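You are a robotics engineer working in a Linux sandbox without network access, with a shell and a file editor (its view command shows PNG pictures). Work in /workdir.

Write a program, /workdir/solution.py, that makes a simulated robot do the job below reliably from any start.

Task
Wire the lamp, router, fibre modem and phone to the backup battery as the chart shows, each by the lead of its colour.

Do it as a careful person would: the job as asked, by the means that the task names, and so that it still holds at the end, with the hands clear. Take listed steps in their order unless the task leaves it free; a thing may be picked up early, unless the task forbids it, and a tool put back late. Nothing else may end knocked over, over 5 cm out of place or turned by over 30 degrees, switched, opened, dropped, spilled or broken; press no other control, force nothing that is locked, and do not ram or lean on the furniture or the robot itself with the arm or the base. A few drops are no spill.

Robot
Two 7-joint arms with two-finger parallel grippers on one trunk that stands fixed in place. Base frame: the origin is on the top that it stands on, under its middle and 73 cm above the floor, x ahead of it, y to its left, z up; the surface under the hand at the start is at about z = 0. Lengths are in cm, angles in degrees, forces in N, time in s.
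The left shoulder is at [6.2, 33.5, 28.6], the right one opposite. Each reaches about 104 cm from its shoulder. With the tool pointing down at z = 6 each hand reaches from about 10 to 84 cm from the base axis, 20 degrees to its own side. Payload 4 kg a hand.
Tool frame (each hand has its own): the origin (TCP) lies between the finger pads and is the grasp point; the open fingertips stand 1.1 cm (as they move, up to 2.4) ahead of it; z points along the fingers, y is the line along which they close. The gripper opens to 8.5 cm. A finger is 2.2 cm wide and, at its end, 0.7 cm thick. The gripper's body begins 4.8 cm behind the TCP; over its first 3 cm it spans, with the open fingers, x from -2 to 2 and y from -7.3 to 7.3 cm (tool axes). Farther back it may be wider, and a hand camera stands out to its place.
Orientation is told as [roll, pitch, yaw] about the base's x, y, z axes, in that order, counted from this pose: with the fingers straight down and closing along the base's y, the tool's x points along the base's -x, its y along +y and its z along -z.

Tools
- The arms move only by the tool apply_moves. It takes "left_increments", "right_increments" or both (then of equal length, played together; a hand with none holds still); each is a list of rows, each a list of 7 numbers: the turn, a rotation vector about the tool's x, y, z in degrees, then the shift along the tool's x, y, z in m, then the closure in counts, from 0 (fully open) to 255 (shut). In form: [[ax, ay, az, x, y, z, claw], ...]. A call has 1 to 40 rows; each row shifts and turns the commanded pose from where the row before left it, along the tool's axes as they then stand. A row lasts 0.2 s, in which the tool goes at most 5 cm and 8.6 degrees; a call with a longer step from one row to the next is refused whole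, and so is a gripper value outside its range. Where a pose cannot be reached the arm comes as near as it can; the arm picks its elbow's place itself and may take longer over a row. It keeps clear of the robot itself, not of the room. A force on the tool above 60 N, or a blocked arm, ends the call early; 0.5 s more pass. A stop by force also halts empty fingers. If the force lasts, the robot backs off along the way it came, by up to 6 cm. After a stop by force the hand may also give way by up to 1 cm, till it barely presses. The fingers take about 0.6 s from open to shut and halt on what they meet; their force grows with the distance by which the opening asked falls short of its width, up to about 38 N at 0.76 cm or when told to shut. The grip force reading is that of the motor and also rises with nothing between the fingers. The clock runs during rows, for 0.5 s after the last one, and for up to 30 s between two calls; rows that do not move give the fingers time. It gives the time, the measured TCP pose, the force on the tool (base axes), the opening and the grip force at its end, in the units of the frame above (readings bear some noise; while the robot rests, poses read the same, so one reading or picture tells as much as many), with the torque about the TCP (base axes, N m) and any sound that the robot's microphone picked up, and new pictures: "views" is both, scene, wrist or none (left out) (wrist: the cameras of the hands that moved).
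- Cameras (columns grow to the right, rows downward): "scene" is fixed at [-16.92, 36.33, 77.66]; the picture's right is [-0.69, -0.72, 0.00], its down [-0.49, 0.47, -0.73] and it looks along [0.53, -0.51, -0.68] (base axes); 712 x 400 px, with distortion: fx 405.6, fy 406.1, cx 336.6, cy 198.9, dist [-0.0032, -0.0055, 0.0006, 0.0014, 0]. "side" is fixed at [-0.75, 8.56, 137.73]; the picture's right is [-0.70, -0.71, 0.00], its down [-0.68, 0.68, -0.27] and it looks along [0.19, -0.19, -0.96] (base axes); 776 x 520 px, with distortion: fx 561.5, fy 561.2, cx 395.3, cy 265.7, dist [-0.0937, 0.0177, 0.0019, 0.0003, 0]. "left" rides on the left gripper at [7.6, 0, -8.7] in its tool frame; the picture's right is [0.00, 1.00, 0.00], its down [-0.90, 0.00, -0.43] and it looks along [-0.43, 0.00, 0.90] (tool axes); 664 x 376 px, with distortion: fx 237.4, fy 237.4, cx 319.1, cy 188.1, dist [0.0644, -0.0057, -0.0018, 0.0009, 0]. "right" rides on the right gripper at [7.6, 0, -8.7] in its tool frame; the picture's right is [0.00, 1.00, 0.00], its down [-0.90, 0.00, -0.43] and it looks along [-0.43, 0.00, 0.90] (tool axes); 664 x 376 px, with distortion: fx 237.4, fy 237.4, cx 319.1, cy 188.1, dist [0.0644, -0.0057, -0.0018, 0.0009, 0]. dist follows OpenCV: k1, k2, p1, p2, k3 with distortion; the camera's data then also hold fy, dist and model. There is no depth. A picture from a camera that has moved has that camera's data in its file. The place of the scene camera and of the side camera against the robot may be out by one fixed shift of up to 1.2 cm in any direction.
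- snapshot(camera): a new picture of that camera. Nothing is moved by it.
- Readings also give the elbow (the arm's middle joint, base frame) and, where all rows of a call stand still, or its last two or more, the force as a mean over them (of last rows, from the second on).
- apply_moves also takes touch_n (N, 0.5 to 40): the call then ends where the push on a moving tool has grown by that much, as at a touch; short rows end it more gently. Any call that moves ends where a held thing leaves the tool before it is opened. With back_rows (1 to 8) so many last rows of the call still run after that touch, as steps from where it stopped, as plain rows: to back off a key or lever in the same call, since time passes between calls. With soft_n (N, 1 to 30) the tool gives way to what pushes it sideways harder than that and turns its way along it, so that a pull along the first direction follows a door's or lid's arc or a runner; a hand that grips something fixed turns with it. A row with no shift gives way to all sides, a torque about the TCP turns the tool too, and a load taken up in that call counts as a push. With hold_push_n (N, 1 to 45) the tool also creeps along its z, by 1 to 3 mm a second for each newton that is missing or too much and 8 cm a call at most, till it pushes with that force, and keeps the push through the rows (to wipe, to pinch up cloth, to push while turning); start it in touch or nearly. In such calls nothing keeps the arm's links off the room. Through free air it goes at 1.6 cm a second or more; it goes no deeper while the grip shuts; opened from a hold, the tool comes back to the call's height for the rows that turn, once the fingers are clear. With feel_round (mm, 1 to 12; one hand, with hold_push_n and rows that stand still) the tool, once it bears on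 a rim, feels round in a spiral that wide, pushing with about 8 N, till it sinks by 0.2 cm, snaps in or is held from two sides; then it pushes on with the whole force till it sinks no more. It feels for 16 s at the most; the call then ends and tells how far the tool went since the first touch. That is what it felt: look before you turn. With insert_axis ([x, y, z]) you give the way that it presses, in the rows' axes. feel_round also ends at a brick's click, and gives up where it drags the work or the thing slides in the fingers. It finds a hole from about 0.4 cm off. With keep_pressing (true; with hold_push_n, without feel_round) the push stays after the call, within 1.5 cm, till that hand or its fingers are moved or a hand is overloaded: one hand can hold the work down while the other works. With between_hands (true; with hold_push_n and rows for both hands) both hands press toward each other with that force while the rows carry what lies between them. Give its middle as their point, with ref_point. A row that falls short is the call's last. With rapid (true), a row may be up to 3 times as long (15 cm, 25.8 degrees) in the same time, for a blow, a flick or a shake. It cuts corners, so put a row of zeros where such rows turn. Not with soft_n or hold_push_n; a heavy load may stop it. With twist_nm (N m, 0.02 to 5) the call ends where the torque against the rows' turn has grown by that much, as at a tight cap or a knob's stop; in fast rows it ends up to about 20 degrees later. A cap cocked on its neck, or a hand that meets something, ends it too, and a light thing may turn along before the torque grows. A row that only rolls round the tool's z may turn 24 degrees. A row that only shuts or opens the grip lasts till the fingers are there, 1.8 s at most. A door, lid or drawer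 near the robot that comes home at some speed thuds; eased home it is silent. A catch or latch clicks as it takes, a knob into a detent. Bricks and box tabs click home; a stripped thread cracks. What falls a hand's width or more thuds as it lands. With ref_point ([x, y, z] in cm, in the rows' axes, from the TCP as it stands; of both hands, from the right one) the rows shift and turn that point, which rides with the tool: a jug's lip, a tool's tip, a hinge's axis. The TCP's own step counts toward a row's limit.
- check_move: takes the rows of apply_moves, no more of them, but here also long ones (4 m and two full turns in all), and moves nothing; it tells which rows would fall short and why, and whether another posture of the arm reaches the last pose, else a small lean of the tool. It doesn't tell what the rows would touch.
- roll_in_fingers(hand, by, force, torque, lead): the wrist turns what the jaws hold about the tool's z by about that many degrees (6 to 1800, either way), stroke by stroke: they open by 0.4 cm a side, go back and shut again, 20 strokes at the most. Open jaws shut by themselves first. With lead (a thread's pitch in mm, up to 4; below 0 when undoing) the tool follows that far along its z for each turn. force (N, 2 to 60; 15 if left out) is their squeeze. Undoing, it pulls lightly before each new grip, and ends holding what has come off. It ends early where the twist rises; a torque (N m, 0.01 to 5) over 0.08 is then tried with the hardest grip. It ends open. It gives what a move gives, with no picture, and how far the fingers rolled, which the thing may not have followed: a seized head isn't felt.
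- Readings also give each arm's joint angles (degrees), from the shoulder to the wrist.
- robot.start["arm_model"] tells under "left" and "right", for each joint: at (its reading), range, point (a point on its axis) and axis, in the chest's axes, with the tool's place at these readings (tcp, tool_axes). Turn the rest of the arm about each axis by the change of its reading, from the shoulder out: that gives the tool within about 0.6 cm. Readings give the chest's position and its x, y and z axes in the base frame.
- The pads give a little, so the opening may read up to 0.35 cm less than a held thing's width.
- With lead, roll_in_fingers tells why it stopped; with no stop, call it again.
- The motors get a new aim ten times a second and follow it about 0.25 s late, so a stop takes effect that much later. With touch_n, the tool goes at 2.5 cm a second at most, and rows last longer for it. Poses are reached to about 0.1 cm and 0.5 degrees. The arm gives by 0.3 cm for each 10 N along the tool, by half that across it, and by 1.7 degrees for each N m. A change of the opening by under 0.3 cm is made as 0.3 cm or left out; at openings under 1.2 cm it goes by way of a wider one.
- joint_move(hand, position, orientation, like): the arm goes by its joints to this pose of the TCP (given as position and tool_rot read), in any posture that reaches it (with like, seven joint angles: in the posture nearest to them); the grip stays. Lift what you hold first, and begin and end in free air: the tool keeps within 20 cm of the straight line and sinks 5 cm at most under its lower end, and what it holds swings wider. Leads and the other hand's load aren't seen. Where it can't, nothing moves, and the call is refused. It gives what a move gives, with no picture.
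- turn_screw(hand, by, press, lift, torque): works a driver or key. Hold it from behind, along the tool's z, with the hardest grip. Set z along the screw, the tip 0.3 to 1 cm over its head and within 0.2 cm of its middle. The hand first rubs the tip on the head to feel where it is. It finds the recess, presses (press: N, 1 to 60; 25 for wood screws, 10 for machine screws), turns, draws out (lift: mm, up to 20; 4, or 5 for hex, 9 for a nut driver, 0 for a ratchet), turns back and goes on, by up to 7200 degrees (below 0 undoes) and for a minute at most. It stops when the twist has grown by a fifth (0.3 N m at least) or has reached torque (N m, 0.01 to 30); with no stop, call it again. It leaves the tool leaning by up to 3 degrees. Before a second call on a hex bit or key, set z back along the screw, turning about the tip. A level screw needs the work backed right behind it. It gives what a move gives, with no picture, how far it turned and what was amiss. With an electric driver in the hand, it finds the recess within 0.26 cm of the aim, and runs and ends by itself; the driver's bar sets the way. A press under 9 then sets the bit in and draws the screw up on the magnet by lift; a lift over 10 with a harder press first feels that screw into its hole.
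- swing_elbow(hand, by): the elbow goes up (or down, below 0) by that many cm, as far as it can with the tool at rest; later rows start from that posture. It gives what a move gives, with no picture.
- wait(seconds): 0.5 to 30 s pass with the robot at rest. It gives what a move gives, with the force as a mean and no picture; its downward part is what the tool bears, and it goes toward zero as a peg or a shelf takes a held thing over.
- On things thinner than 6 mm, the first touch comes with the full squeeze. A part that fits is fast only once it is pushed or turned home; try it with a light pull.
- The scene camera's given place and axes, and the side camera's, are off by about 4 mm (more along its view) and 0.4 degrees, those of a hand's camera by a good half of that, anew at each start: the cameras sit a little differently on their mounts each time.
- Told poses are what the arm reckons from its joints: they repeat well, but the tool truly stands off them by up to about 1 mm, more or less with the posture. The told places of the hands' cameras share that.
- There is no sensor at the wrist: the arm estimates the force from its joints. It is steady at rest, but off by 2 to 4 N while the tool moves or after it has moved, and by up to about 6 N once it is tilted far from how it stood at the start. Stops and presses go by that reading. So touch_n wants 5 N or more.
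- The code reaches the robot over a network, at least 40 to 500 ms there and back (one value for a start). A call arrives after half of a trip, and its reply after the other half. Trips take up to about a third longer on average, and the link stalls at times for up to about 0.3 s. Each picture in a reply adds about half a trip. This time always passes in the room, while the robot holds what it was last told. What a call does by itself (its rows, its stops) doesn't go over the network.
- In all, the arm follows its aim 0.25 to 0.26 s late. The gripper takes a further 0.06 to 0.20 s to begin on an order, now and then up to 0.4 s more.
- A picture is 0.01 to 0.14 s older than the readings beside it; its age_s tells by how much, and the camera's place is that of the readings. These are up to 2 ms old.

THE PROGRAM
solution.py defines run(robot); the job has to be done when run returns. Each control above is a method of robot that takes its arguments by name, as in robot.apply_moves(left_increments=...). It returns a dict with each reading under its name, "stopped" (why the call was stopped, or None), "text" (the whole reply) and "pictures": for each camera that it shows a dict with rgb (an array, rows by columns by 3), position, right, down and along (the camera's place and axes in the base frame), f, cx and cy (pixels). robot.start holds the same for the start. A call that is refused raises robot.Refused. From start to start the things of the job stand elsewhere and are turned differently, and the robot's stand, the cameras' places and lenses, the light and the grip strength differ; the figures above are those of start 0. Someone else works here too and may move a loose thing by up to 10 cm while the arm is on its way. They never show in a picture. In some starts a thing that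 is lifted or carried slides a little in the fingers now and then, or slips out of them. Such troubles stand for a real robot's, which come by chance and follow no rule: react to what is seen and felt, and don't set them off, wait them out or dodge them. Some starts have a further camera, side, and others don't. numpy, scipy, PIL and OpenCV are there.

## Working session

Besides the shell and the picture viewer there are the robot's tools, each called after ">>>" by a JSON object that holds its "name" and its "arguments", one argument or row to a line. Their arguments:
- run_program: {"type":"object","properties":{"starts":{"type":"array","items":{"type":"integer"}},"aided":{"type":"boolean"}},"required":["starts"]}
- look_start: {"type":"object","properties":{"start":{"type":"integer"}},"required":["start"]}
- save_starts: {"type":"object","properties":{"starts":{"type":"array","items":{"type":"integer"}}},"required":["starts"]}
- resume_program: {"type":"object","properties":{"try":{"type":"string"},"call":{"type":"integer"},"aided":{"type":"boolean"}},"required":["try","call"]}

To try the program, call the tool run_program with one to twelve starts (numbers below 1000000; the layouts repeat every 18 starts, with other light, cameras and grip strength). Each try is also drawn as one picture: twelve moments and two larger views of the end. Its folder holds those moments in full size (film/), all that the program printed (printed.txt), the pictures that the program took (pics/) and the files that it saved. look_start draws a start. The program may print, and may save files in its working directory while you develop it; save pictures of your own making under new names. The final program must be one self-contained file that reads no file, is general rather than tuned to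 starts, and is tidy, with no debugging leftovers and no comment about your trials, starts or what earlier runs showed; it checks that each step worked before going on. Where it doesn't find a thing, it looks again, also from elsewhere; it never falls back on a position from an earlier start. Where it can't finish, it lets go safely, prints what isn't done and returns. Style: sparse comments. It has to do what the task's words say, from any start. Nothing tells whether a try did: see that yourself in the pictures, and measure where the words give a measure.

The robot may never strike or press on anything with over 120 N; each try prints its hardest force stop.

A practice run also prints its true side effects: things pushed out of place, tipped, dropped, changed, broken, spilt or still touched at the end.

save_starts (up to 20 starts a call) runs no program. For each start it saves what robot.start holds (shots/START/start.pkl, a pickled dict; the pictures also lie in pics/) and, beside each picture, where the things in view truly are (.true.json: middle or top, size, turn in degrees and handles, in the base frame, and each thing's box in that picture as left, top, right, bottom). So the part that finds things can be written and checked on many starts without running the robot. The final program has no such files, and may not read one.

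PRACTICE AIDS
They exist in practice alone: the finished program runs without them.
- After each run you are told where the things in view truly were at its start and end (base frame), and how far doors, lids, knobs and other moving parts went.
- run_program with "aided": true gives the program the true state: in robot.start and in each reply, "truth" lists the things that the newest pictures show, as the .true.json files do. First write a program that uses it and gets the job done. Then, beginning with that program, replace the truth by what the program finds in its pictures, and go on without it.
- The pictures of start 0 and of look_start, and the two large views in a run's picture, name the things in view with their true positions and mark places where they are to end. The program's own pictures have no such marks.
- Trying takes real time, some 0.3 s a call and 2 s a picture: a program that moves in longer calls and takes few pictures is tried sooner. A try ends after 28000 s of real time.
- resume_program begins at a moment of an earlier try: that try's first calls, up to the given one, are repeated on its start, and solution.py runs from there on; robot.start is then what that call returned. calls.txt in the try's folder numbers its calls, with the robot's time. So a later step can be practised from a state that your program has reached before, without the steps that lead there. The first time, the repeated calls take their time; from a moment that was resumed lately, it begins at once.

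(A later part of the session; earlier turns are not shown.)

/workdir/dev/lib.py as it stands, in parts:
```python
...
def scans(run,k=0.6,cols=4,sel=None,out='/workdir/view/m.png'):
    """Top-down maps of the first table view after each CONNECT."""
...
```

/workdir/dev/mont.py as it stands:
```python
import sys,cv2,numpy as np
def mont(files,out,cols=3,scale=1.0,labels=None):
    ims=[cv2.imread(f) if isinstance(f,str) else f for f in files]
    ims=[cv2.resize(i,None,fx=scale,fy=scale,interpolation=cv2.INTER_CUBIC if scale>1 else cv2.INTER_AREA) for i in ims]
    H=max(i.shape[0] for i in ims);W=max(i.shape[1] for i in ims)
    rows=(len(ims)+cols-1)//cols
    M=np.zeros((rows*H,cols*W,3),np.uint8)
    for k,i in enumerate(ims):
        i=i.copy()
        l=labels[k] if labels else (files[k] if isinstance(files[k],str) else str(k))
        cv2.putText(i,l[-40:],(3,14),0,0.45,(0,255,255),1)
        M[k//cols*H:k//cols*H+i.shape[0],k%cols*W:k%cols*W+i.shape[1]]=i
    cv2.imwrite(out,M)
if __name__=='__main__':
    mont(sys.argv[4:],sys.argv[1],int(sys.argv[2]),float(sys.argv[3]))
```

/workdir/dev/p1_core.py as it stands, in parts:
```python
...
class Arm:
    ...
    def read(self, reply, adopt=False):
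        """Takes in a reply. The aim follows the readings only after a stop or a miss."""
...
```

```bash
cd /workdir; cat dev/p9_job.py; cat dev/lib.py dev/offline.py dev/rep.py dev/sub.py
```

```text
class Job(Planner):
    def __init__(self, robot):
        super().__init__(robot)
        self.plan_in_hand, self.hold = None, None
        self.unchecked = set()
        self.attempts, self.stuck = collections.Counter(), collections.Counter()

    def near(self, pose, away=0.0):
        """A pose drawn back along the fingers, with its yaw counted as the hand's is."""
        pose = drawn_back(pose, away)
        pose[5] = self.arm.aim[5] + wrap(pose[5] - self.arm.aim[5])
        return pose

    def side_view(self):
        """A view from beside the hand's place, which shows a plug's height and tilt."""
        arm, back = self.arm, self.arm.aim.copy()
        for reach, drop in (10, 3), (-10, 3), (7, 0), (-7, 0):
            aside = shifted(back, reach * heading(back[5] + 90) - drop * UP)
            if (arm.reaches(aside) and self.room.clearance(between([back, aside], 2.0, 10.0), arm.width) > 0.8
                    and arm.chain.ease(arm.joints[None], [back, aside])[0] > 0.3):
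                arm.go(aside)
                view = arm.look()
                arm.go(back)
                return [view]
        return []

    def locate(self, plan):
        """The plug's pose from close by, with the hand ending just over it."""
        arm, colour, views = self.arm, plan.colour, [self.arm.look()]
        plug = lying_plug(views, colour, plan.plug.middle)
        log('high', plug, np.round(crowding(views, colour, plug, plan.style), 2))  # DEV
        if plan.kind == "move" and abs(wrap(plug.yaw - plan.plug.yaw)) > 90:
            plug = plug.reversed()
        if (plug.filled - plug.spilt < 0.4 or np.linalg.norm(plug.middle - plan.plug.middle) > 1.2
                or abs(wrap(plug.yaw - plan.plug.yaw)) > 25):
            raise Setback(f"the {colour} plug is not where it was")
        side = self.side_view()
        arm.go(self.near(grip_pose(plug, plan.style), 3.5), touch_n=10)
        views += side + [arm.look()]
        free = fit_plug(views, colour, plug.pose, [0.5, 0.5, 0.5, 10, 10 * len(side), 10])
        flat = fit_plug(views, colour, plug.pose, [0.5, 0.5, 0, 0, 0, 10])
        log('low', flat, 'free', free)  # DEV
        if free.filled - free.spilt < 0.4:
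            raise Setback(f"the {colour} plug has moved")
        steepest = np.degrees(np.arcsin(np.clip((free.middle[2] - 0.72) / 1.25, 0, 0.5)))
        pitch = np.clip(free.pose[4], -steepest, steepest)
        return Plug([*free.middle, 0, pitch, free.yaw]) if free.middle[2] > 0.95 or abs(pitch) > 7 else flat

    def locate_cable(self, plan):
        view, handle = self.arm.look(), plan.plug
        offsets = np.arange(-0.9, 0.91, 0.05)
        tint = view.sample(view.tints[plan.colour], grid(handle.middle, *handle.axes.T[:2], np.arange(-1, 1.1, 0.1), offsets))
        profile = ndimage.gaussian_filter1d(tint.mean(1), 3)
        if profile.max() < 0.3:
            raise Setback(f"the {plan.colour} lead is not where it was")
        return Plug(shifted(handle.pose, offsets[profile.argmax()] * handle.axes[:, 1]))

    def grasp(self, plan, plug):
        arm, pose = self.arm, self.near(grip_pose(plug, plan.style))
        arm.go(self.near(pose, 2.5), touch_n=10)
        arm.move(pose, step=0.4, touch_n=8)
        if arm.off(pose) > 0.35:
            raise Setback(f"a finger met something beside the {plan.colour} plug")
        arm.jaws(0)
        least, most = {"move": (1.0, 2.4), "tug": (0.05, 0.6)}.get(plan.kind, (1.35, 1.8))
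        if not least < arm.width < most:
            raise Setback(f"the fingers did not close on the {plan.colour} lead alone")
        self.plan_in_hand, self.hold = plan, Hold(arm.pose, plug, plan.style)

    def let_go(self):
        self.hold = None
        self.arm.jaws(2.0 if self.arm.width < 1 else 2.8)
        self.arm.move(self.near(self.arm.aim, 6.0), touch_n=SNAG)

    def lay_down(self, pose):
        arm = self.arm
        arm.move(raised(pose, pose[2] + 2), touch_n=SNAG)
        arm.move(raised(arm.aim, pose[2] + 0.1), step=0.4, touch_n=7)
        self.laid[self.plan_in_hand.colour] = self.plan_in_hand.socket, arm.pose[:3]
        self.let_go()

    def put_aside(self):
        """Lays down what the hand holds on a bare place nearby, well before the row."""
        arm, row, plug = self.arm, self.room.row, self.hold.plug_at(self.arm.pose)
        back = shifted(arm.aim, -row.inward * max(6.5 - row.local(arm.aim[:3])[0], 0))
        high = max(back[2], 9.0)
        (before, aside), level = row.local(back[:3]), self.plan_in_hand.plug.middle[2]
        spots = [Plug(np.r_[row.at(max(before + out, CLOSE + 0.5), aside + along, level), 0, 0, plug.yaw])
                 for out in range(-4, 11, 2) for along in range(-8, 9, 2)]
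        for spot in sorted(spots, key=lambda spot: 200 * self.clutter(spot) + np.linalg.norm((spot.middle - plug.middle)[:2])):
            pose = self.hold.pose_for(spot, arm.aim[5])
            path = [back, raised(back, high), raised(pose, high), pose]
            if (arm.reaches(pose) and self.tethered(self.plan_in_hand.colour, [pose]) and self.room.clearance([pose], 2.8) > 0.4
                    and arm.chain.ease(arm.joints[None], path)[0] > 0.1):
                if not arm.move(*path[:-1], touch_n=SNAG):
                    pose = raised(arm.aim, pose[2])
                return self.lay_down(pose)
        self.lay_down(raised(back, TIP + 0.3))

    def stands_out(self, colour, socket):
        """How far a plug stands out of its socket as the hand's camera sees it; infinite if it is not there."""
        view, home = self.arm.look(), self.room.plug_in(socket)
        body = home.place([[[x, y, 0] for x in (-1.2, -0.8, -0.4) for y in (-0.3, 0, 0.3)]])
        out, there = overhang(view, colour, home, -1), view.sample(view.deep_tints[colour], body).mean()
        log('seated', [round(float(out), 2)], f'f{there:.2f}')  # DEV
        return out if there > 0.6 and -0.35 < out < PIN + 0.2 else np.inf

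    def push_home(self, colour, socket):
        """Pushes the held plug in until it snaps or is seen to be home; else draws it out again."""
        arm, inward = self.arm, self.room.row.inward
        for force, slack in (28, HOME), (40, HOME), (40, 2 * HOME):
            snaps = arm.heard.count("snap")
            arm.move(shifted(arm.aim, (0.6 + force / 12) * inward), step=0.25, touch_n=force)
            log('pushed', force, [round(float((self.hold.plug_at(arm.pose).middle - self.room.plug_in(socket).middle) @ inward), 2)], arm.heard.count("snap") > snaps)  # DEV
            if arm.heard.count("snap") > snaps or self.stands_out(colour, socket) < slack:
                return self.let_go()
        self.room.seated.discard(socket)
        arm.move(shifted(arm.aim, -STANDOFF * inward), step=0.3, touch_n=40)
        raise Setback(f"the {colour} plug would not go home")

    def insert(self, colour, socket):
        """Lines the pin up, feels for the hole if it meets the rim, and pushes the plug home."""
        arm, hold, room, inward = self.arm, self.hold, self.room, self.room.row.inward
        miss = np.zeros(3)

        def at(out):
            return shifted(hold.pose_for(room.plug_in(socket, out), arm.aim[5]), miss)

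        def gap():
            return (room.plug_in(socket).middle - hold.plug_at(arm.pose).middle) @ inward

        def pin_off():
            off = hold.plug_at(arm.pose).place([PLUG_HALF[0] + PIN / 2, 0, 0]) - room.sockets[socket]
            return off - inward * (off @ inward)

        arm.go(at(STANDOFF), touch_n=SNAG)
        view, plug = arm.look(), hold.plug_at(arm.pose)
        log('inhand', np.array([sideways(view, colour, plug), overhang(view, colour, plug, 1), overhang(view, colour, plug, -1), boot_shows(view, colour, plug)]))  # DEV
        if arm.width < 1.0 or boot_shows(view, colour, plug) < 0.6:
            raise Setback(f"the {colour} plug slid in the fingers")
        hold.offset[1] = np.clip(sideways(view, colour, plug), -0.25, 0.25)
        arm.go(at(PIN + 0.5), touch_n=SNAG)
        self.unchecked.add(socket)
        miss -= 0.4 * pin_off()
        arm.move(at(PIN + 0.3), at(-0.1), step=0.2, touch_n=6)
        log('touch', pin_off() - gap() * inward)  # DEV
        if gap() > 0.75:
            arm.play([arm.aim] * 2, hold_push_n=10, feel_round=5, insert_axis=(inward @ axes_of(arm.aim)).tolist())
            log('felt', pin_off() - gap() * inward)  # DEV
            if gap() > 0.75:
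                arm.move(at(STANDOFF), touch_n=30)
                raise Setback(f"the {colour} plug missed its socket")
            miss = pin_off()
            arm.move(at(gap()))
        self.push_home(colour, socket)
        room.seated.add(socket)
        self.laid.pop(colour, None)
        if self.stands_out(colour, socket) < HOME:
            self.unchecked.discard(socket)

    def carry_out(self, plan):
        arm, pose = plan.arm, grip_pose(plan.plug, plan.style)
        self.bring(arm, [drawn_back(pose, HOVER), pose, *plan.route], plan.style.opening)
        self.grasp(plan, self.locate_cable(plan) if plan.kind == "tug" else self.locate(plan))
        self.stuck[plan.colour] = 0
        if plan.kind == "direct":
            view, plug = arm.look(), self.hold.plug_at(arm.pose)
            log('gripped', np.array([overhang(view, plan.colour, plug, 1), overhang(view, plan.colour, plug, -1), boot_shows(view, plan.colour, plug)]))  # DEV
            if boot_shows(view, plan.colour, plug) < 0.85:
                raise Setback(f"the {plan.colour} plug is not held with its pin ahead")
        turn = np.r_[np.zeros(5), 360 * np.round((arm.aim[5] - plan.route[0][5]) / 360)]
        route = [pose + turn for pose in plan.route]
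        arm.go(*route[:-1], touch_n=SNAG)
        if plan.kind == "direct":
            self.insert(plan.colour, plan.socket)
        else:
            self.lay_down(route[-1])

    def urgency(self, colour):
        """Plugs near the row or bound for the battery come first, then the leads with the least slack.

        So no lead lies under a finished one when it has to be pulled tight."""
        for plug, socket in self.pairs(colour)[:1]:
            if not self.ends(colour) and (socket < len(OUTLETS) or self.before(plug) < CLOSE):
                return self.attempts[colour] // 6, self.before(plug)
        return self.attempts[colour] // 6, 200 - np.linalg.norm(np.subtract(*self.room.sockets[list(self.wiring[colour])]))

    def connect_next(self):
        log('ROUND')  # DEV
        self.table = []
        self.look_over(self.arm, 4 * self.arm.side)
        colour = min(self.plugs, key=self.urgency)
        self.attempts[colour] += 1
        self.stuck[colour] += 1
        self.search(colour)
        t0 = time.process_time()  # DEV
        log('CONNECT', colour, 9)  # DEV
        plan = self.plan(colour, self.stuck[colour] - 1)
        log('plan', plan.kind, plan.arm.name, plan.plug, tuple(plan.style), f'{time.process_time() - t0:.1f}s', 'socket', plan.socket)  # DEV
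        self.carry_out(plan)

    def inspect(self, socket):
        """Looks whether a socket has its plug, and presses one home that stands out."""
        colour = next(colour for colour, sockets in self.wiring.items() if socket in sockets)
        log('INSPECT', colour, socket)  # DEV
        home, inward = self.room.plug_in(socket), self.room.row.inward
        for arm, style in itertools.product((self.arm, self.other(self.arm)), UPRIGHT[1::2]):
            pose = grip_pose(home, style)
            path = [shifted(drawn_back(pose, 6), -1.5 * inward), pose]
            if arm.ease(path) > 0.15:
                break
        self.bring(arm, path, 3.0)
        out = self.stands_out(colour, socket)
        if out == np.inf:
            self.room.seated.discard(socket)
        elif out > HOME:
            self.grasp(Plan("press", colour, socket, home.rolled(0), style, arm, []), self.room.plug_in(socket, out))
            self.push_home(colour, socket)
        if out < np.inf:
            self.room.seated.add(socket)
        self.unchecked.discard(socket)

    def recover(self):
        """Frees the hand and lifts it."""
        if self.hold is not None and self.arm.width > 0.05:
            self.put_aside()
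        elif self.arm.aim[2] < OVER - 2:
            self.let_go()
        self.hold = None

    def attempt(self, step, *arguments):
        try:
            step(*arguments)
        except Setback as setback:
            log('SETBACK', setback)  # DEV
            self.recover()

    def work(self):
        self.wiring = self.survey()
        for _ in range(ROUNDS):
            if len(self.room.seated) < len(self.room.sockets):
                self.attempt(self.connect_next)
            if len(self.room.seated) == len(self.room.sockets) or any("pop" in arm.heard for arm in self.arms):
                self.unchecked |= self.room.seated
                self.left.heard = self.right.heard = ""
            for socket in sorted(self.unchecked, key=lambda socket: -self.arm.side * self.room.sockets[socket][1]):
                self.attempt(self.inspect, socket)
            if len(self.room.seated - self.unchecked) == len(self.room.sockets):
                return

    def undone(self):
        if not self.wiring:
            return ["no lead is plugged in"]
        return [f"the {colour} lead is not plugged into {end}" for colour, sockets in self.wiring.items()
                for socket, end in zip(sockets, ("the battery", "its device")) if socket not in self.room.seated]


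def run(robot):
    job = Job(robot)
    for step in job.work, job.recover, job.left.park, job.right.park:
        try:
            step()
        except Setback as setback:
            print("Trouble:", setback)
    print("Not done: " + "; ".join(job.undone()) if job.undone() else "All four leads are plugged in.")
import sys,glob,json,time,pickle,os
import numpy as np,cv2
sys.path.insert(0,'/workdir/dev')
from cam import load
from mont import mont
np.set_printoptions(precision=2,suppress=True,linewidth=170)
def log(*a): print('  ',*a)
def trace(*a): pass
for f in sorted(glob.glob('/workdir/dev/p[0-9]_*.py')): exec(compile(open(f).read(),f,'exec'))
def pics(run,name): return [load(f) for f in sorted(glob.glob(f'/workdir/runs/{run}/pics/*_{name}.png'))]
import re
def data(run):
    d=pickle.load(open(f'/workdir/runs/{run}/data.pkl','rb'))
    d['row']=Row(*d['row'])
    d['views']=[View(p,d['mounts'][n]) for n in d['pictures'] for p in d['pictures'][n]]
    d['tviews']=[View(p,d['mounts'][n]) for p,n in zip(d['table'],('left','left','right'))]
    d['cviews']=[View(p,d['mounts']['left']) for p in d['charts']]
    return d
RUNS=sorted(os.path.basename(os.path.dirname(f)) for f in glob.glob('/workdir/runs/00[56]_*/data.pkl'))
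def truth(s):
    th={}
    for f in glob.glob(f'/workdir/shots/{s}/pics/*.true.json'):
        for t in json.load(open(f))['things']:
            if 'plug' in t['name']: th[(t['name'].split()[0],tuple(t['centre']))]=t
    return sorted(th)
def shot(run,name,n):
    """n-th look of a hand in a run, with the logged mount."""
    L=open(f'/workdir/runs/{run}/log.txt').read()
    m=eval(re.findall(r'mounts (\[.*\])',L)[-1])
    f=sorted(glob.glob(f'/workdir/runs/{run}/pics/*_{name}.png'),key=lambda f:int(os.path.basename(f).split('_')[0]))[n]
    return View(load(f),np.array(m[name=='right']))
def overlay(v,plugs,centre=None,k=4,size=(360,320),img=None):
    c=v.project(plugs[0].middle) if centre is None else np.array(centre)
    M=np.array([[k,0,size[0]/2-k*c[0]],[0,k,size[1]/2-k*c[1]]],float)
    im=cv2.warpAffine((v.rgb if img is None else img),M,size,flags=cv2.INTER_CUBIC)[...,::-1].copy()
    for p,col in zip(plugs,[(255,255,255),(255,0,255),(0,0,0)]):
        for part in BODY,BOOT,STUB,tube((1.5,.275),(2.5,0.275)):
            uv=v.project(p.place(part))@M[:,:2].T+M[:,2]
            cv2.polylines(im,[cv2.convexHull((uv*16).astype(np.int32))],True,col,1,cv2.LINE_AA,4)
    return im
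def scans(run,k=0.6,cols=4,sel=None,out='/workdir/view/m.png'):
    """Top-down maps of the first table view after each CONNECT."""
    L=open(f'/workdir/runs/{run}/log.txt').read(); ims=[];labels=[]
    blocks=L.split('\nROUND')[1:]
    P=grid([0,0,0.8],[0,-1,0],[-1,0,0],np.arange(-42,58,0.18),np.arange(-49,-6,0.18))
    for i,b in enumerate(blocks):
        if sel is not None and i not in sel: continue
        l=re.findall(r'look (\w+) (\d+)',b)[:2]
        if len(l)<2: continue
        a,c=[shot(run,n,int(j)) for n,j in l]
        A,C=a.sample(a.rgb,P),c.sample(c.rgb,P)
        m=(a.project(P)[...,1]<205)&(A.sum(2)>0)
        ims.append(np.where(m[...,None],A,C)[...,::-1]); labels.append(f'{i} '+' '.join(re.findall(r'CONNECT (\w+)',b)+re.findall(r'\nplan (\w+ \w)',b)))
    mont(ims,out,cols,k,labels)
def block(run,i): return open(f'/workdir/runs/{run}/log.txt').read().split('\nROUND')[1:][i]
def looks(run,i): return [shot(run,n,int(j)) for n,j in re.findall(r'look (\w+) (\d+)',block(run,i))]
def tintim(v):
    t=v.tints; return np.clip(sum(t[n][...,None]*np.array(col) for n,col in zip(COLOURS,[(255,255,0),(255,60,60),(60,120,255),(0,255,0)])),0,255).astype(np.uint8)
def crop(v,c=(319,200),k=2,size=(300,360),img=None): return overlay(v,[],c,k,size,img)
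exec(open('/workdir/dev/lib.py').read())
def log(*a): pass
class Fake:
    class Refused(Exception): pass
    def __init__(s,n): s.start=pickle.load(open(f'/workdir/shots/{n}/start.pkl','rb'))
WIRING={'yellow':(3,4),'red':(1,5),'blue':(0,6),'green':(2,7)}
def job_for(n,sockets,table,seated=()):
    j=Job(Fake(n%18)); sockets=np.array(sockets); j.room=Room(Row(sockets[:4].mean(0),0.0),sockets,j.arms); j.wiring=WIRING; j.table=table; j.room.seated=set(seated)
    j.plugs={c:find_plugs(j.table,c,j.room)[:len(j.open_ends(c))] for c in COLOURS if j.open_ends(c)}; j.map=LeadMap(j.table,j.room); return j
def job_at(run,i,seated=()):
    L=open(f'/workdir/runs/{run}/log.txt').read()
    return job_for(int(run.split('start')[1]),eval(re.findall(r'sockets (\[.*\]) yaw',L)[-1]),looks(run,i)[:2],seated)
def show(j,c,stuck=0):
    t=time.time()
    try: p=j.plan(c,stuck); return f'{c[0]}{p.socket} {p.kind} {p.arm.name[0]} d{j.before(p.plug):.1f} y{p.plug.yaw:.0f} l{p.style.lean}b{p.style.bank}{"^"*(p.style.floor>0.3)} {time.time()-t:.1f}s'
    except Setback as e: return str(e)
import sys,re,glob
# compact report of runs: rep.py 008 [starts]
n=lambda x,k=2:','.join(f'{float(v):.{k}f}'.replace('0.','.') for v in re.findall(r'-?\d+\.?\d*(?:e-?\d+)?',x))
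brief='-b' in sys.argv
sel=[a for a in sys.argv[2:] if a!='-b']
for f in sorted(glob.glob(f'/workdir/runs/{sys.argv[1]}_start*/log.txt'),key=lambda f:int(re.search(r'start(\d+)',f)[1])):
    s=re.search(r'start(\d+)',f)[1]
    if sel and s not in sel: continue
    L=open(f).read(); print('== start',s,'L',int(s)%18,re.findall(r'SURVEY.*',L),'t',re.findall(r'  t(\d+) ',L)[-1],open(f.replace('log.txt','printed.txt')).read().strip()[-150:])
    for i,b in enumerate(L.split('\nROUND')[1:]):
        o=[f'{i}'];odd=False
        for l in b.split('\n'):
            if m:=re.match(r'CONNECT (\w)',l): o+=[m[1]]
            elif m:=re.match(r'plan (\w+) (\w)\w+ Plug\(\[(.*?)\].*?\) \((.*?)\) (\S+)s socket (\d)',l):
                p=eval(m[3]); st=eval(m[4]); o[-1]+=m[6]; odd|=m[1]!='direct'
                o+=[m[1],m[2].upper(),f'({p[0]:.0f},{p[1]:.0f},{p[5]:.0f})',f'l{st[0]}'+f'b{st[1]}'*bool(st[1])+'T'*bool(st[2])+'^'*(st[4]>0.3)]+[m[5]+'s']*(float(m[5])>8)
            elif m:=re.search(r'free Plug\(\[(.*?)\]',l): p=eval(m[1]); o+=[f'z{p[2]:.2f} p{p[4]:.0f}']*(p[2]>0.92 or abs(p[4])>5)
            elif m:=re.match(r'gripped \[(.*?)\]',l): o+=['g'+n(m[1]).replace(',1.00','')]
            elif m:=re.match(r'inhand \[(.*?)\]',l): o+=['ih'+n(m[1]).replace(',1.00','')]
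            elif m:=re.match(r'touch \[(.*?)\]',l): o+=['T'+n(m[1]).split(',')[0]]
            elif m:=re.match(r'felt (.*)',l): o+=['FELT'+n(m[1])]
            elif m:=re.match(r'pushed (\d+) \[(.*?)\] (\w)',l): o+=[f'P{m[1]}:'+n(m[2])+'*'*(m[3]=='T')]
            elif m:=re.match(r'seated \[(.*?)\] f(\S+)',l): o+=['S'+n(m[1])+('f'+m[2])*(float(m[2])<0.95)]
            elif m:=re.match(r'INSPECT \w+ (\d)',l): o+=['I'+m[1]]
            elif m:=re.match(r'SETBACK (.*)',l): odd=True; o+=['!! '+re.sub(r'stopped in row (\d+) \(.*?\): the force on the tool changed.*',r'SNAG row \1',m[1])[:110]]
            elif m:=re.search(r'heard: ([^\']*)',l):
                if m[1]!='snap': odd=True; o+=['<'+m[1]+'>']
        if odd or not brief or 'INSPECT' in b: print(' '.join(o))
def sub(f,a,b):
    f='/workdir/dev/'+f; s=open(f).read(); assert s.count(a)==1,(f,a,s.count(a)); open(f,'w').write(s.replace(a,b))
def cut(f,a,z,b):
    f='/workdir/dev/'+f; s=open(f).read(); assert s.count(a)==1,(f,a,s.count(a)); i=s.index(a); k=s.index(z,i+1) if z else len(s); open(f,'w').write(s[:i]+b+s[k:])
```

```bash
cd /workdir; python3 dev/rep.py 010 | cut -c1-170 | head -110; ls runs | tail -8; ls runs/010_start0 runs/010_start0/film
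```

```text
== start 0 L 0 [] t 1236 Not done: the red lead is not plugged into the battery
0 b0 direct R (36,-4,-100) l11b14 g-.19,-.01 ih.00,-.01,.03 T-.49 P28:.13* S-.03
1 y3 direct R (35,-30,73) l8 g-.01,-.09 ih-.04,.05,.01 T-.70 P28:.07* S.01
2 y4 direct L (31,-23,23) l11^ z0.94 p1 g-.11,.13 !! stopped in row 2 (left hand): the force on the tool passed its limit at 60 N (the readings are from after the 
3 y4 direct L (25,-15,70) l11 g.01,-.05 ih.07,.07,-.05 T-.94 FELT-.37,.01,.04 P28:-.00* S-.03
4 g2 move R (25,-4,81) l30b-14T^ !! the green plug is not where it was
5 g2 move R (25,-4,79) l30b14T^ z1.25 p13
6 g2 direct L (19,-8,74) l11 g-.05,-.01 ih.09,.01,.03 T-.95 FELT-.53,.12,.03 P28:.03* S.07
7 g7 move L (26,-6,92) l-15^
8 g7 direct R (18,-2,139) l11 z0.93 p6 g-.01,-.13 ih-.05,-.03,-.13 T-.67 P28:.03 S-.17 S.03
9 r5 direct R (32,-10,-89) l11b-7 g.05,-.03 ih.02,.09,-.09 T-.74 P28:.01* S-.07
10 b6 direct R (31,-3,-85) l8^ g.01,.03 ih-.02,-.13,-.01 T-.60 P28:.06* S-.03
11 r !! no red plug can be taken hold of
12 r !! no red plug can be taken hold of
13 r !! no red plug can be taken hold of
14 r !! no red plug can be taken hold of
15 r !! no red plug can be taken hold of
16 r !! no red plug can be taken hold of
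17 r !! no red plug can be taken hold of
18 r !! no red plug can be taken hold of
19 r !! no red plug can be taken hold of
20 r !! no red plug can be taken hold of
21 r !! no red plug can be taken hold of
22 r !! no red plug can be taken hold of
23 r !! no red plug can be taken hold of
24 r !! no red plug can be taken hold of
25 r !! no red plug can be taken hold of
26 r !! no red plug can be taken hold of
27 r !! no red plug can be taken hold of
28 r !! no red plug can be taken hold of
29 r !! no red plug can be taken hold of
== start 2 L 2 [] t 615 All four leads are plugged in.
0 b0 direct R (42,9,-102) l11b14 g-.15,.13,.99 ih.04,-.13,.05 T-.47 P28:.14* S-.03
1 y3 direct R (37,-12,65) l11 g-.09,-.07 ih.02,.05,-.03 T-.68 P28:.00* S-.03
2 y4 direct L (32,-10,58) l11 g-.05,-.11 ih-.04,-.01,.09 T-.89 FELT-.57,.01,.09 P28:-.02* S.01
3 g7 direct R (27,-26,79) l11b14 g-.17,-.01 ih-.00,-.13,.07 T-.72 P28:.13* S.01
4 g2 direct L (21,-25,78) l11 g-.03,-.09 ih-.04,-.03,.09 T-.71 P28:.10* S-.01
5 b6 direct L (38,6,-35) l11^ g.17,-.19 ih-.10,.19,-.23 T-.84 FELT-.56,-.06,-.17 P28:-.07* S.01
6 r5 direct L (30,2,-60) l11^ g.01,-.07 ih-.08,.03,-.05 T-.67 P28:-.02* S-.01
7 r1 direct R (19,0,-89) l11 g-.01,.05 ih.04,.23,-.09 T-.59 P28:.01* S-.07 I7 S.01 I6 S.01 I3 S-.01 I2 S-.01 I1 S-.07 I0 S-.01 I5 S-.07 I4 S.07
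== start 3 L 3 [] t 671 All four leads are plugged in.
0 y3 direct L (41,-14,67) l11b-7 g.11,-.21 ih.17,.15,-.09 T-.70 P28:.11* S-.01
1 b0 direct R (32,-4,-129) l11 g-.03,.03 ih-.02,.07,-.09 T-.68 P28:.01* S-.03
2 y4 direct L (37,-13,63) l11 g-.01,-.19 ih.15,-.05,.03 T-.63 P28:.07* S-.01
3 g7 direct R (25,-24,104) l11b14 g.19,-.15 ih-.03,.23,-.17 T-.96 FELT-.61,.11,-.12 P28:-.08* S.07
4 g2 direct L (21,-25,98) l11 g.01,-.17 ih.11,-.05,.03 T-.44 P28:.11* S-.05
5 b6 direct R (32,-1,-110) l11^ g-.09,.03 ih.00,-.15,-.01 T-.90 FELT-.41,.04,.00 P28:.05* S-.01
6 r1 direct R (26,11,-68) l11^ g-.05,-.01 ih-.00,.01,.01 T-.59 P28:.01* S-.01
7 r5 tug R (29,17,-54) l0
8 r5 direct R (34,7,-57) l11 g.01,-.17 ih.01,.09,-.13 T-1.02 FELT-.23,.00,.19 P28:-.14 S.07 S.05 I7 S-.01 I6 S.01 I3 S-.05 I2 S-.07 I1 S-.09 I0 S-.05 I5 S-.03 I4 S.05
== start 5 L 5 [] t 815 All four leads are plugged in.
0 y3 direct L (38,-12,78) l11 g.01,-.25 ih.16,.07,-.03 T-.91 FELT-.51,.11,-.05 P28:-.42 S.47 P40:.01* S.03
1 b0 direct R (34,6,-79) l11 g.01,-.03 ih-.10,.05,-.11 T-.75 FELT-.53,-.06,.06 P28:.05* S-.13
2 y4 direct L (33,-11,76) l11 g.05,-.39 ih.13,.05,-.11 T-.65 P28:.06* S-.13
3 g7 tug R (30,-9,92) l0
4 g7 direct R (25,-5,91) l11 g.03,-.09 ih-.14,.01,-.11 T-.69 P28:.07* S-.09
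5 g2 direct L (32,-2,92) l11^ g.13,-.27 ih.18,.11,-.05 T-.80 FELT-.43,.17,.03 P28:.04* S-.01
6 b6 direct L (30,3,-63) l11b-7^ g-.07,-.19 ih.13,-.05,-.25 T-.90 FELT-.37,.07,.15 P28:.08* S-.11
7 r5 direct R (22,-8,-103) l11 g.03,.07 ih-.09,.07,-.09 T-.94 FELT-.55,-.06,.09 P28:.00* S-.11
8 r1 direct R (20,4,-93) l11 g.07,-.03 ih-.10,.25,-.07 T-.91 FELT-.37,-.08,-.03 P28:-.02* S-.01 I7 S-.05 I6 S-.11 I3 S.03 I2 S-.15 I1 S-.05 I0 S-.03 I5 S-.19 I4 S-.07
== start 9 L 9 [] t 859 All four leads are plugged in.
0 b0 direct R (41,5,-114) l11b14 g-.07,.05,.98 ih-.03,-.09,.07 T-.46 P28:.14* S-.05
1 r5 move R (41,-9,-126) l-15
2 y3 direct L (37,-26,83) l8b-7 g.01,-.09,.99 ih-.02,.03,-.03 T-.73 P28:.09* S-.07
3 y4 direct L (33,-21,49) l11 g.01,-.41 ih.01,.05,.07 T-.63 P28:.05* S-.03
4 g7 move L (26,-21,83) l-15b14^ z0.95 p2
5 g7 direct R (30,-14,87) l11 g-.03,-.01 ih-.12,-.03,-.09 T-.91 FELT-.52,-.05,.00 P28:.02* S-.05
6 g2 direct L (22,-21,100) l11 g.01,-.07 ih-.04,.05,.01 T-.69 P28:.07* S-.07
7 b6 direct R (40,7,-69) l11 g.07,-.07 ih-.12,-.07,-.11 T-.65 P28:.05* S-.07
8 r1 direct R (37,-6,-132) l11b7^ g.21,-1.11,.32 !! the red plug is not held with its pin ahead
9 r1 direct R (37,-9,-114) l11^ g-1.23,.15 ih-.06,-.05,.07 T-.55 P28:.20* S-.05
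10 r5 tug R (42,-8,-94) l0b14
11 r5 direct R (32,-12,-83) l11^ z1.57 p31 g.03,-.63 ih-.08,-.01,-.67 T-.73 P28:-.65 S-.13 S-1.23f0.00 I7 S-.07 I6 S-.09 I3 S-.05 I2 S-.11 I1 S-.07 I0 S-.03 I5 S-1.23f0.0
12 r5 direct L (42,12,-1) l11 g.05,-.01 ih-.01,.01,-.03 T-.69 P28:.07* S-.03 I4 S-.01 I5 S-.03 I0 S.01 I1 S-.05 I2 S-.07 I3 S-.01 I6 S-.05 I7 S-.11
== start 13 L 13 [] t 1120 Not done: the blue lead is not plugged into its device
0 y3 direct L (38,-12,85) l11b-20 g-.25,-.25 ih.07,-.21,.11 T-.45 P28:.22* S-.01
1 b0 direct L (37,11,-57) l11b7 g.03,-.07 ih.02,.11,-.11 T-.68 P28:.03* S-.05
2 y4 direct L (33,-12,90) l8 g-.03,-.15 ih.11,-.09,.03 T-.48 P28:.15* S-.05
3 g2 direct L (12,-9,165) l11 g-.03,-.11 ih.02,-.05,.07 T-.62 P28:.16* S-.01
4 g7 direct R (14,-5,144) l11 g.01,-.03,.98 ih.06,.05,-.01 T-.78 FELT-.56,.03,-.02 P28:-.11* S.11
5 b6 direct L (34,6,4) l11 g-.09,.17 !! SNAG row 9
6 b6 direct L (32,-8,-19) l11 z0.97 p6 !! the fingers did not close on the blue lead alone
7 b6 direct L (32,-8,-20) l11 z1.01 p6 !! the fingers did not close on the blue lead alone
8 b6 move L (32,-9,-23) l0 z0.98 p6
9 b6 direct R (22,-15,-90) l8 z1.50 p31 !! the right hand fell short
10 r5 direct R (27,-2,-48) l11^ g.13,-.17 ih.09,.25,-.15 T-.83 FELT-.43,.06,-.38 P28:.04* S.01
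11 r1 direct R (19,-5,-60) l11 g-.09,-.17 ih.05,.17,-.05 T-.59 P28:.02* S-.11
12 b !! no blue plug can be taken hold of
13 b6 tug R (35,1,-31) l0 !! SNAG row 2
14 b !! no blue plug can be taken hold of
15 b !! no blue plug can be taken hold of
16 b !! no blue plug can be taken hold of
17 b !! no blue plug can be taken hold of
18 b !! no blue plug can be taken hold of
19 b !! no blue plug can be taken hold of
20 b !! no blue plug can be taken hold of
21 b !! no blue plug can be taken hold of
22 b !! no blue plug can be taken hold of
23 b !! no blue plug can be taken hold of
24 b !! no blue plug can be taken hold of
25 b !! no blue plug can be taken hold of
26 b !! no blue plug can be taken hold of
27 b !! no blue plug can be taken hold of
28 b !! no blue plug can be taken hold of
29 b !! no blue plug can be taken hold of
009_start5
009_start9
010_start0
010_start13
010_start2
010_start3
010_start5
010_start9
runs/010_start0:
calls.txt
film
film.png
log.txt
pics
printed.txt
solution.py

runs/010_start0/film:
00_0s.png
01_47s.png
02_86s.png
03_117s.png
04_178s.png
05_266s.png
06_381s.png
07_551s.png
08_781s.png
09_923s.png
10_1078s.png
11_1236s.png
```

```bash
cd /workdir; python3 - <<'E'
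exec(open('/workdir/dev/lib.py').read())
scans('010_start0',0.6,4,range(0,12))
E
```

```text
(no output)
```

View /workdir/view/m.png

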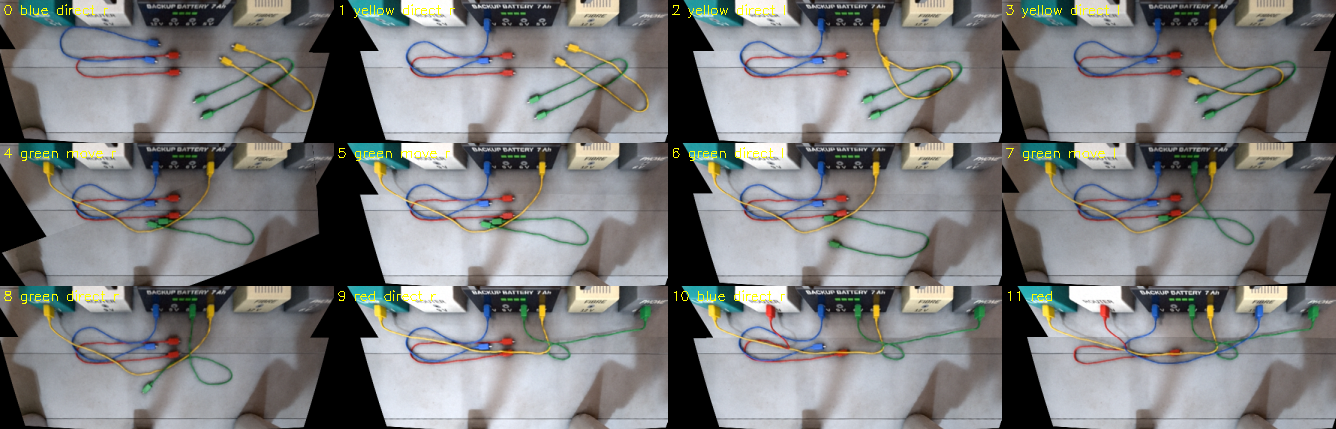

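View /workdir/runs/010_start2/film.png

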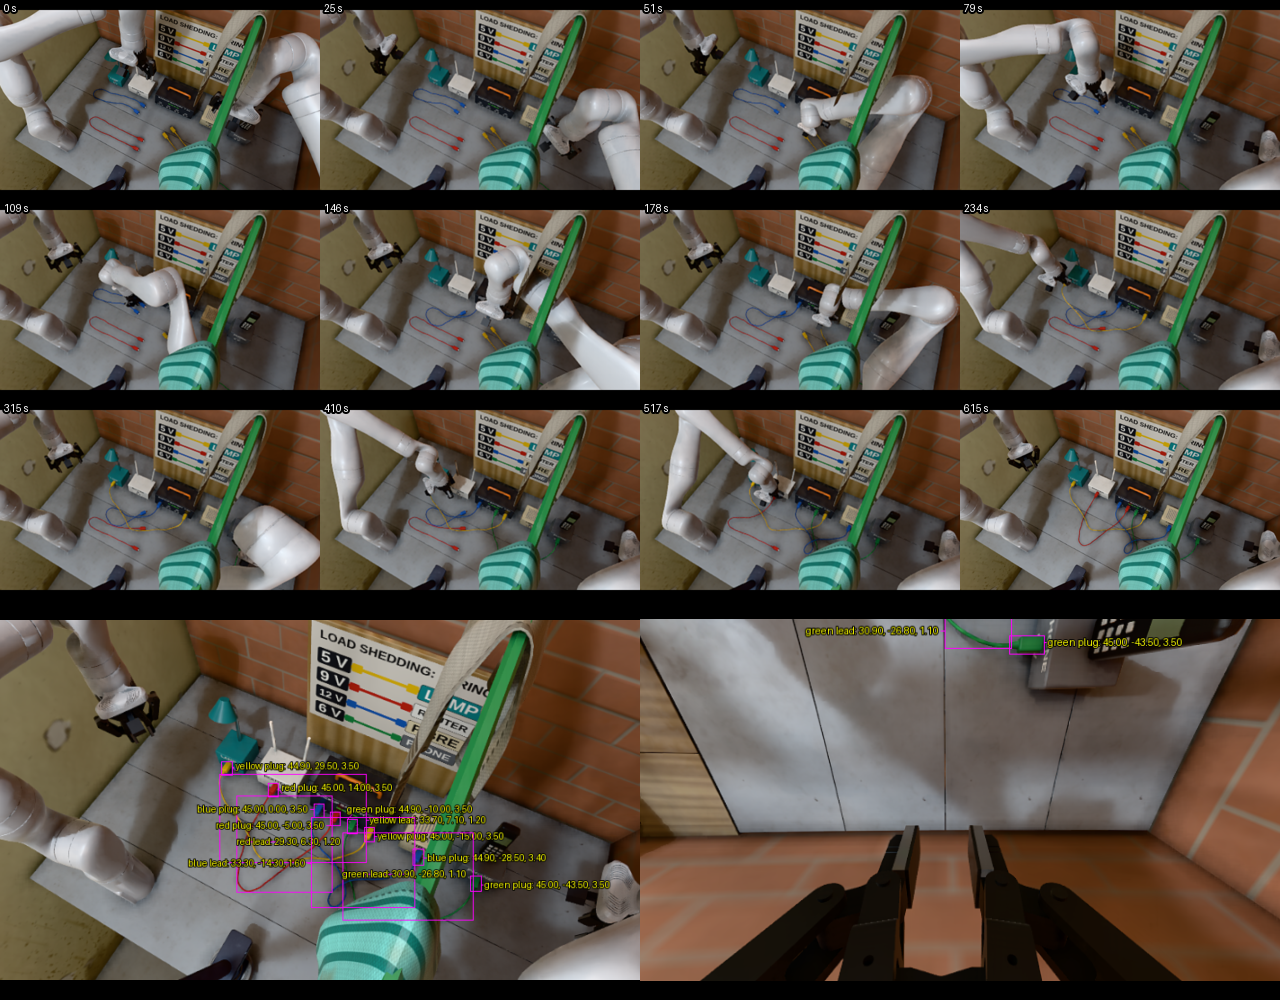

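```bash
cd /workdir; for r in 008 009; do python3 dev/rep.py $r | sed -E 's/ (g|ih|T|P[0-9]+:|S|FELT|I)-?[0-9.][-0-9.,*f]*//g' | cut -c1-110 | awk '/^==/{print; next} {printf "%s | ", $0} END{print ""}' | cut -c1-1100; done
```

```text
== start 0 L 0 [] t 728 [0, 1, 2, 5, 6, 7]
0 b | 1 y !! the yellow plug did not stay in its socket | 2 y !! the yellow plug is not where it was | 3 y !! the yellow plug is not where it was | 4 y !! the yellow lead is not where it was | 5 r | 6 g | 7 r | 8 b !! the blue plug is not where it was | 9 b !! the blue plug is not where it was | 10 b !! the blue plug is not where it was | 11 b | 12 b z1.04 p12 | 13 g | 14 g | 15 g | 16 y !! stopped in row 4 (right hand): the force on the tool passed its limit at 95 N (the readings are from a | 17 y !! a finger met something beside the yellow plug | 18 y | 19 y z0.86 p7 !! the left hand fell short | == start 3 L 3 [] t 827 [0, 1, 2, 3, 5, 7]
0 y !! the yellow plug slid in the fingers | 1 y | 2 y !! the yellow plug slid in the fingers | 3 y !! the yellow plug is not where it was | 4 y z0.89 p16 | 5 y | 6 b | 7 r | 8 g | 9 g | 10 r | 11 g | 12 b !! a finger met something beside the blue plug | 13 b !! a finger met something beside the blue plug | 14 b !! a finger met something beside the blue plug | 15 b !! a finger met something beside the blue plug | 16 g | 17 g | 18 g | 19 y !! no yellow plug can be taken hold of | 
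== start 0 L 0 [] t 392     ~~~~~~~~~~~~^^
0 y | 1 y z0.94 p5 | 2 b | 3 r | 4 g | 5 r | 6 g | 7 b | 8 g | 9 y !! SNAG row 8 | 10 <pop, thud> y z1.16 p1 !! SNAG row 2 | 11 y z1.05 p1 !! SNAG row 4 | 12 y !! SNAG row 5 | 13 y z0.75 p5 !! SNAG row 7 | 14 <pop> <thud> y z1.02 p11 | == start 5 L 5 [] t 983 [3]
0 y | 1 b !! the blue plug slid in the fingers | 2 b !! the blue plug slid in the fingers | 3 b | 4 b !! the blue plug slid in the fingers | 5 b !! the blue plug slid in the fingers | 6 b | 7 b !! the blue plug slid in the fingers | 8 b !! the blue plug slid in the fingers | 9 b | 10 b !! the blue plug slid in the fingers | 11 b !! the blue plug slid in the fingers | 12 b | 13 b !! the blue plug slid in the fingers | 14 b !! the blue plug slid in the fingers | 15 b | 16 b !! the blue plug slid in the fingers | 17 b !! the blue plug slid in the fingers | 18 b | 19 b !! the blue plug slid in the fingers | == start 9 L 9 [] t 964 [1, 2, 3]
0 b !! a finger met something beside the blue plug | 1 b !! a finger met something beside the blue plug | 2 b !! a finger met something beside the blue plug | 3 b | 4 b | 5 r | 6 r z1.07 p1 !! the red plug slid in the fingers | 7 r z1.03 p-2 !! the red plug missed its socket | 8 r z1.27 p-20 !! a finger met something beside the red plug | 9 r | 10 r | 11 r z0.66 p13 | 12 y | 13 g | 14 b !! no blue plug can be taken hold of | 15 b !! no blue plug can be taken hold of | 16 b | 17 b z1.04 p20 !! the blue plug has moved | 18 b !! the blue plug is not where it was | 19 b !! the blue plug is not where it was | 
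```

```bash
cd /workdir; python3 - <<'E'
exec(open('/workdir/dev/lib.py').read())
scans('010_start13',0.6,4,range(0,16))
E
```

```text
(no output)
```

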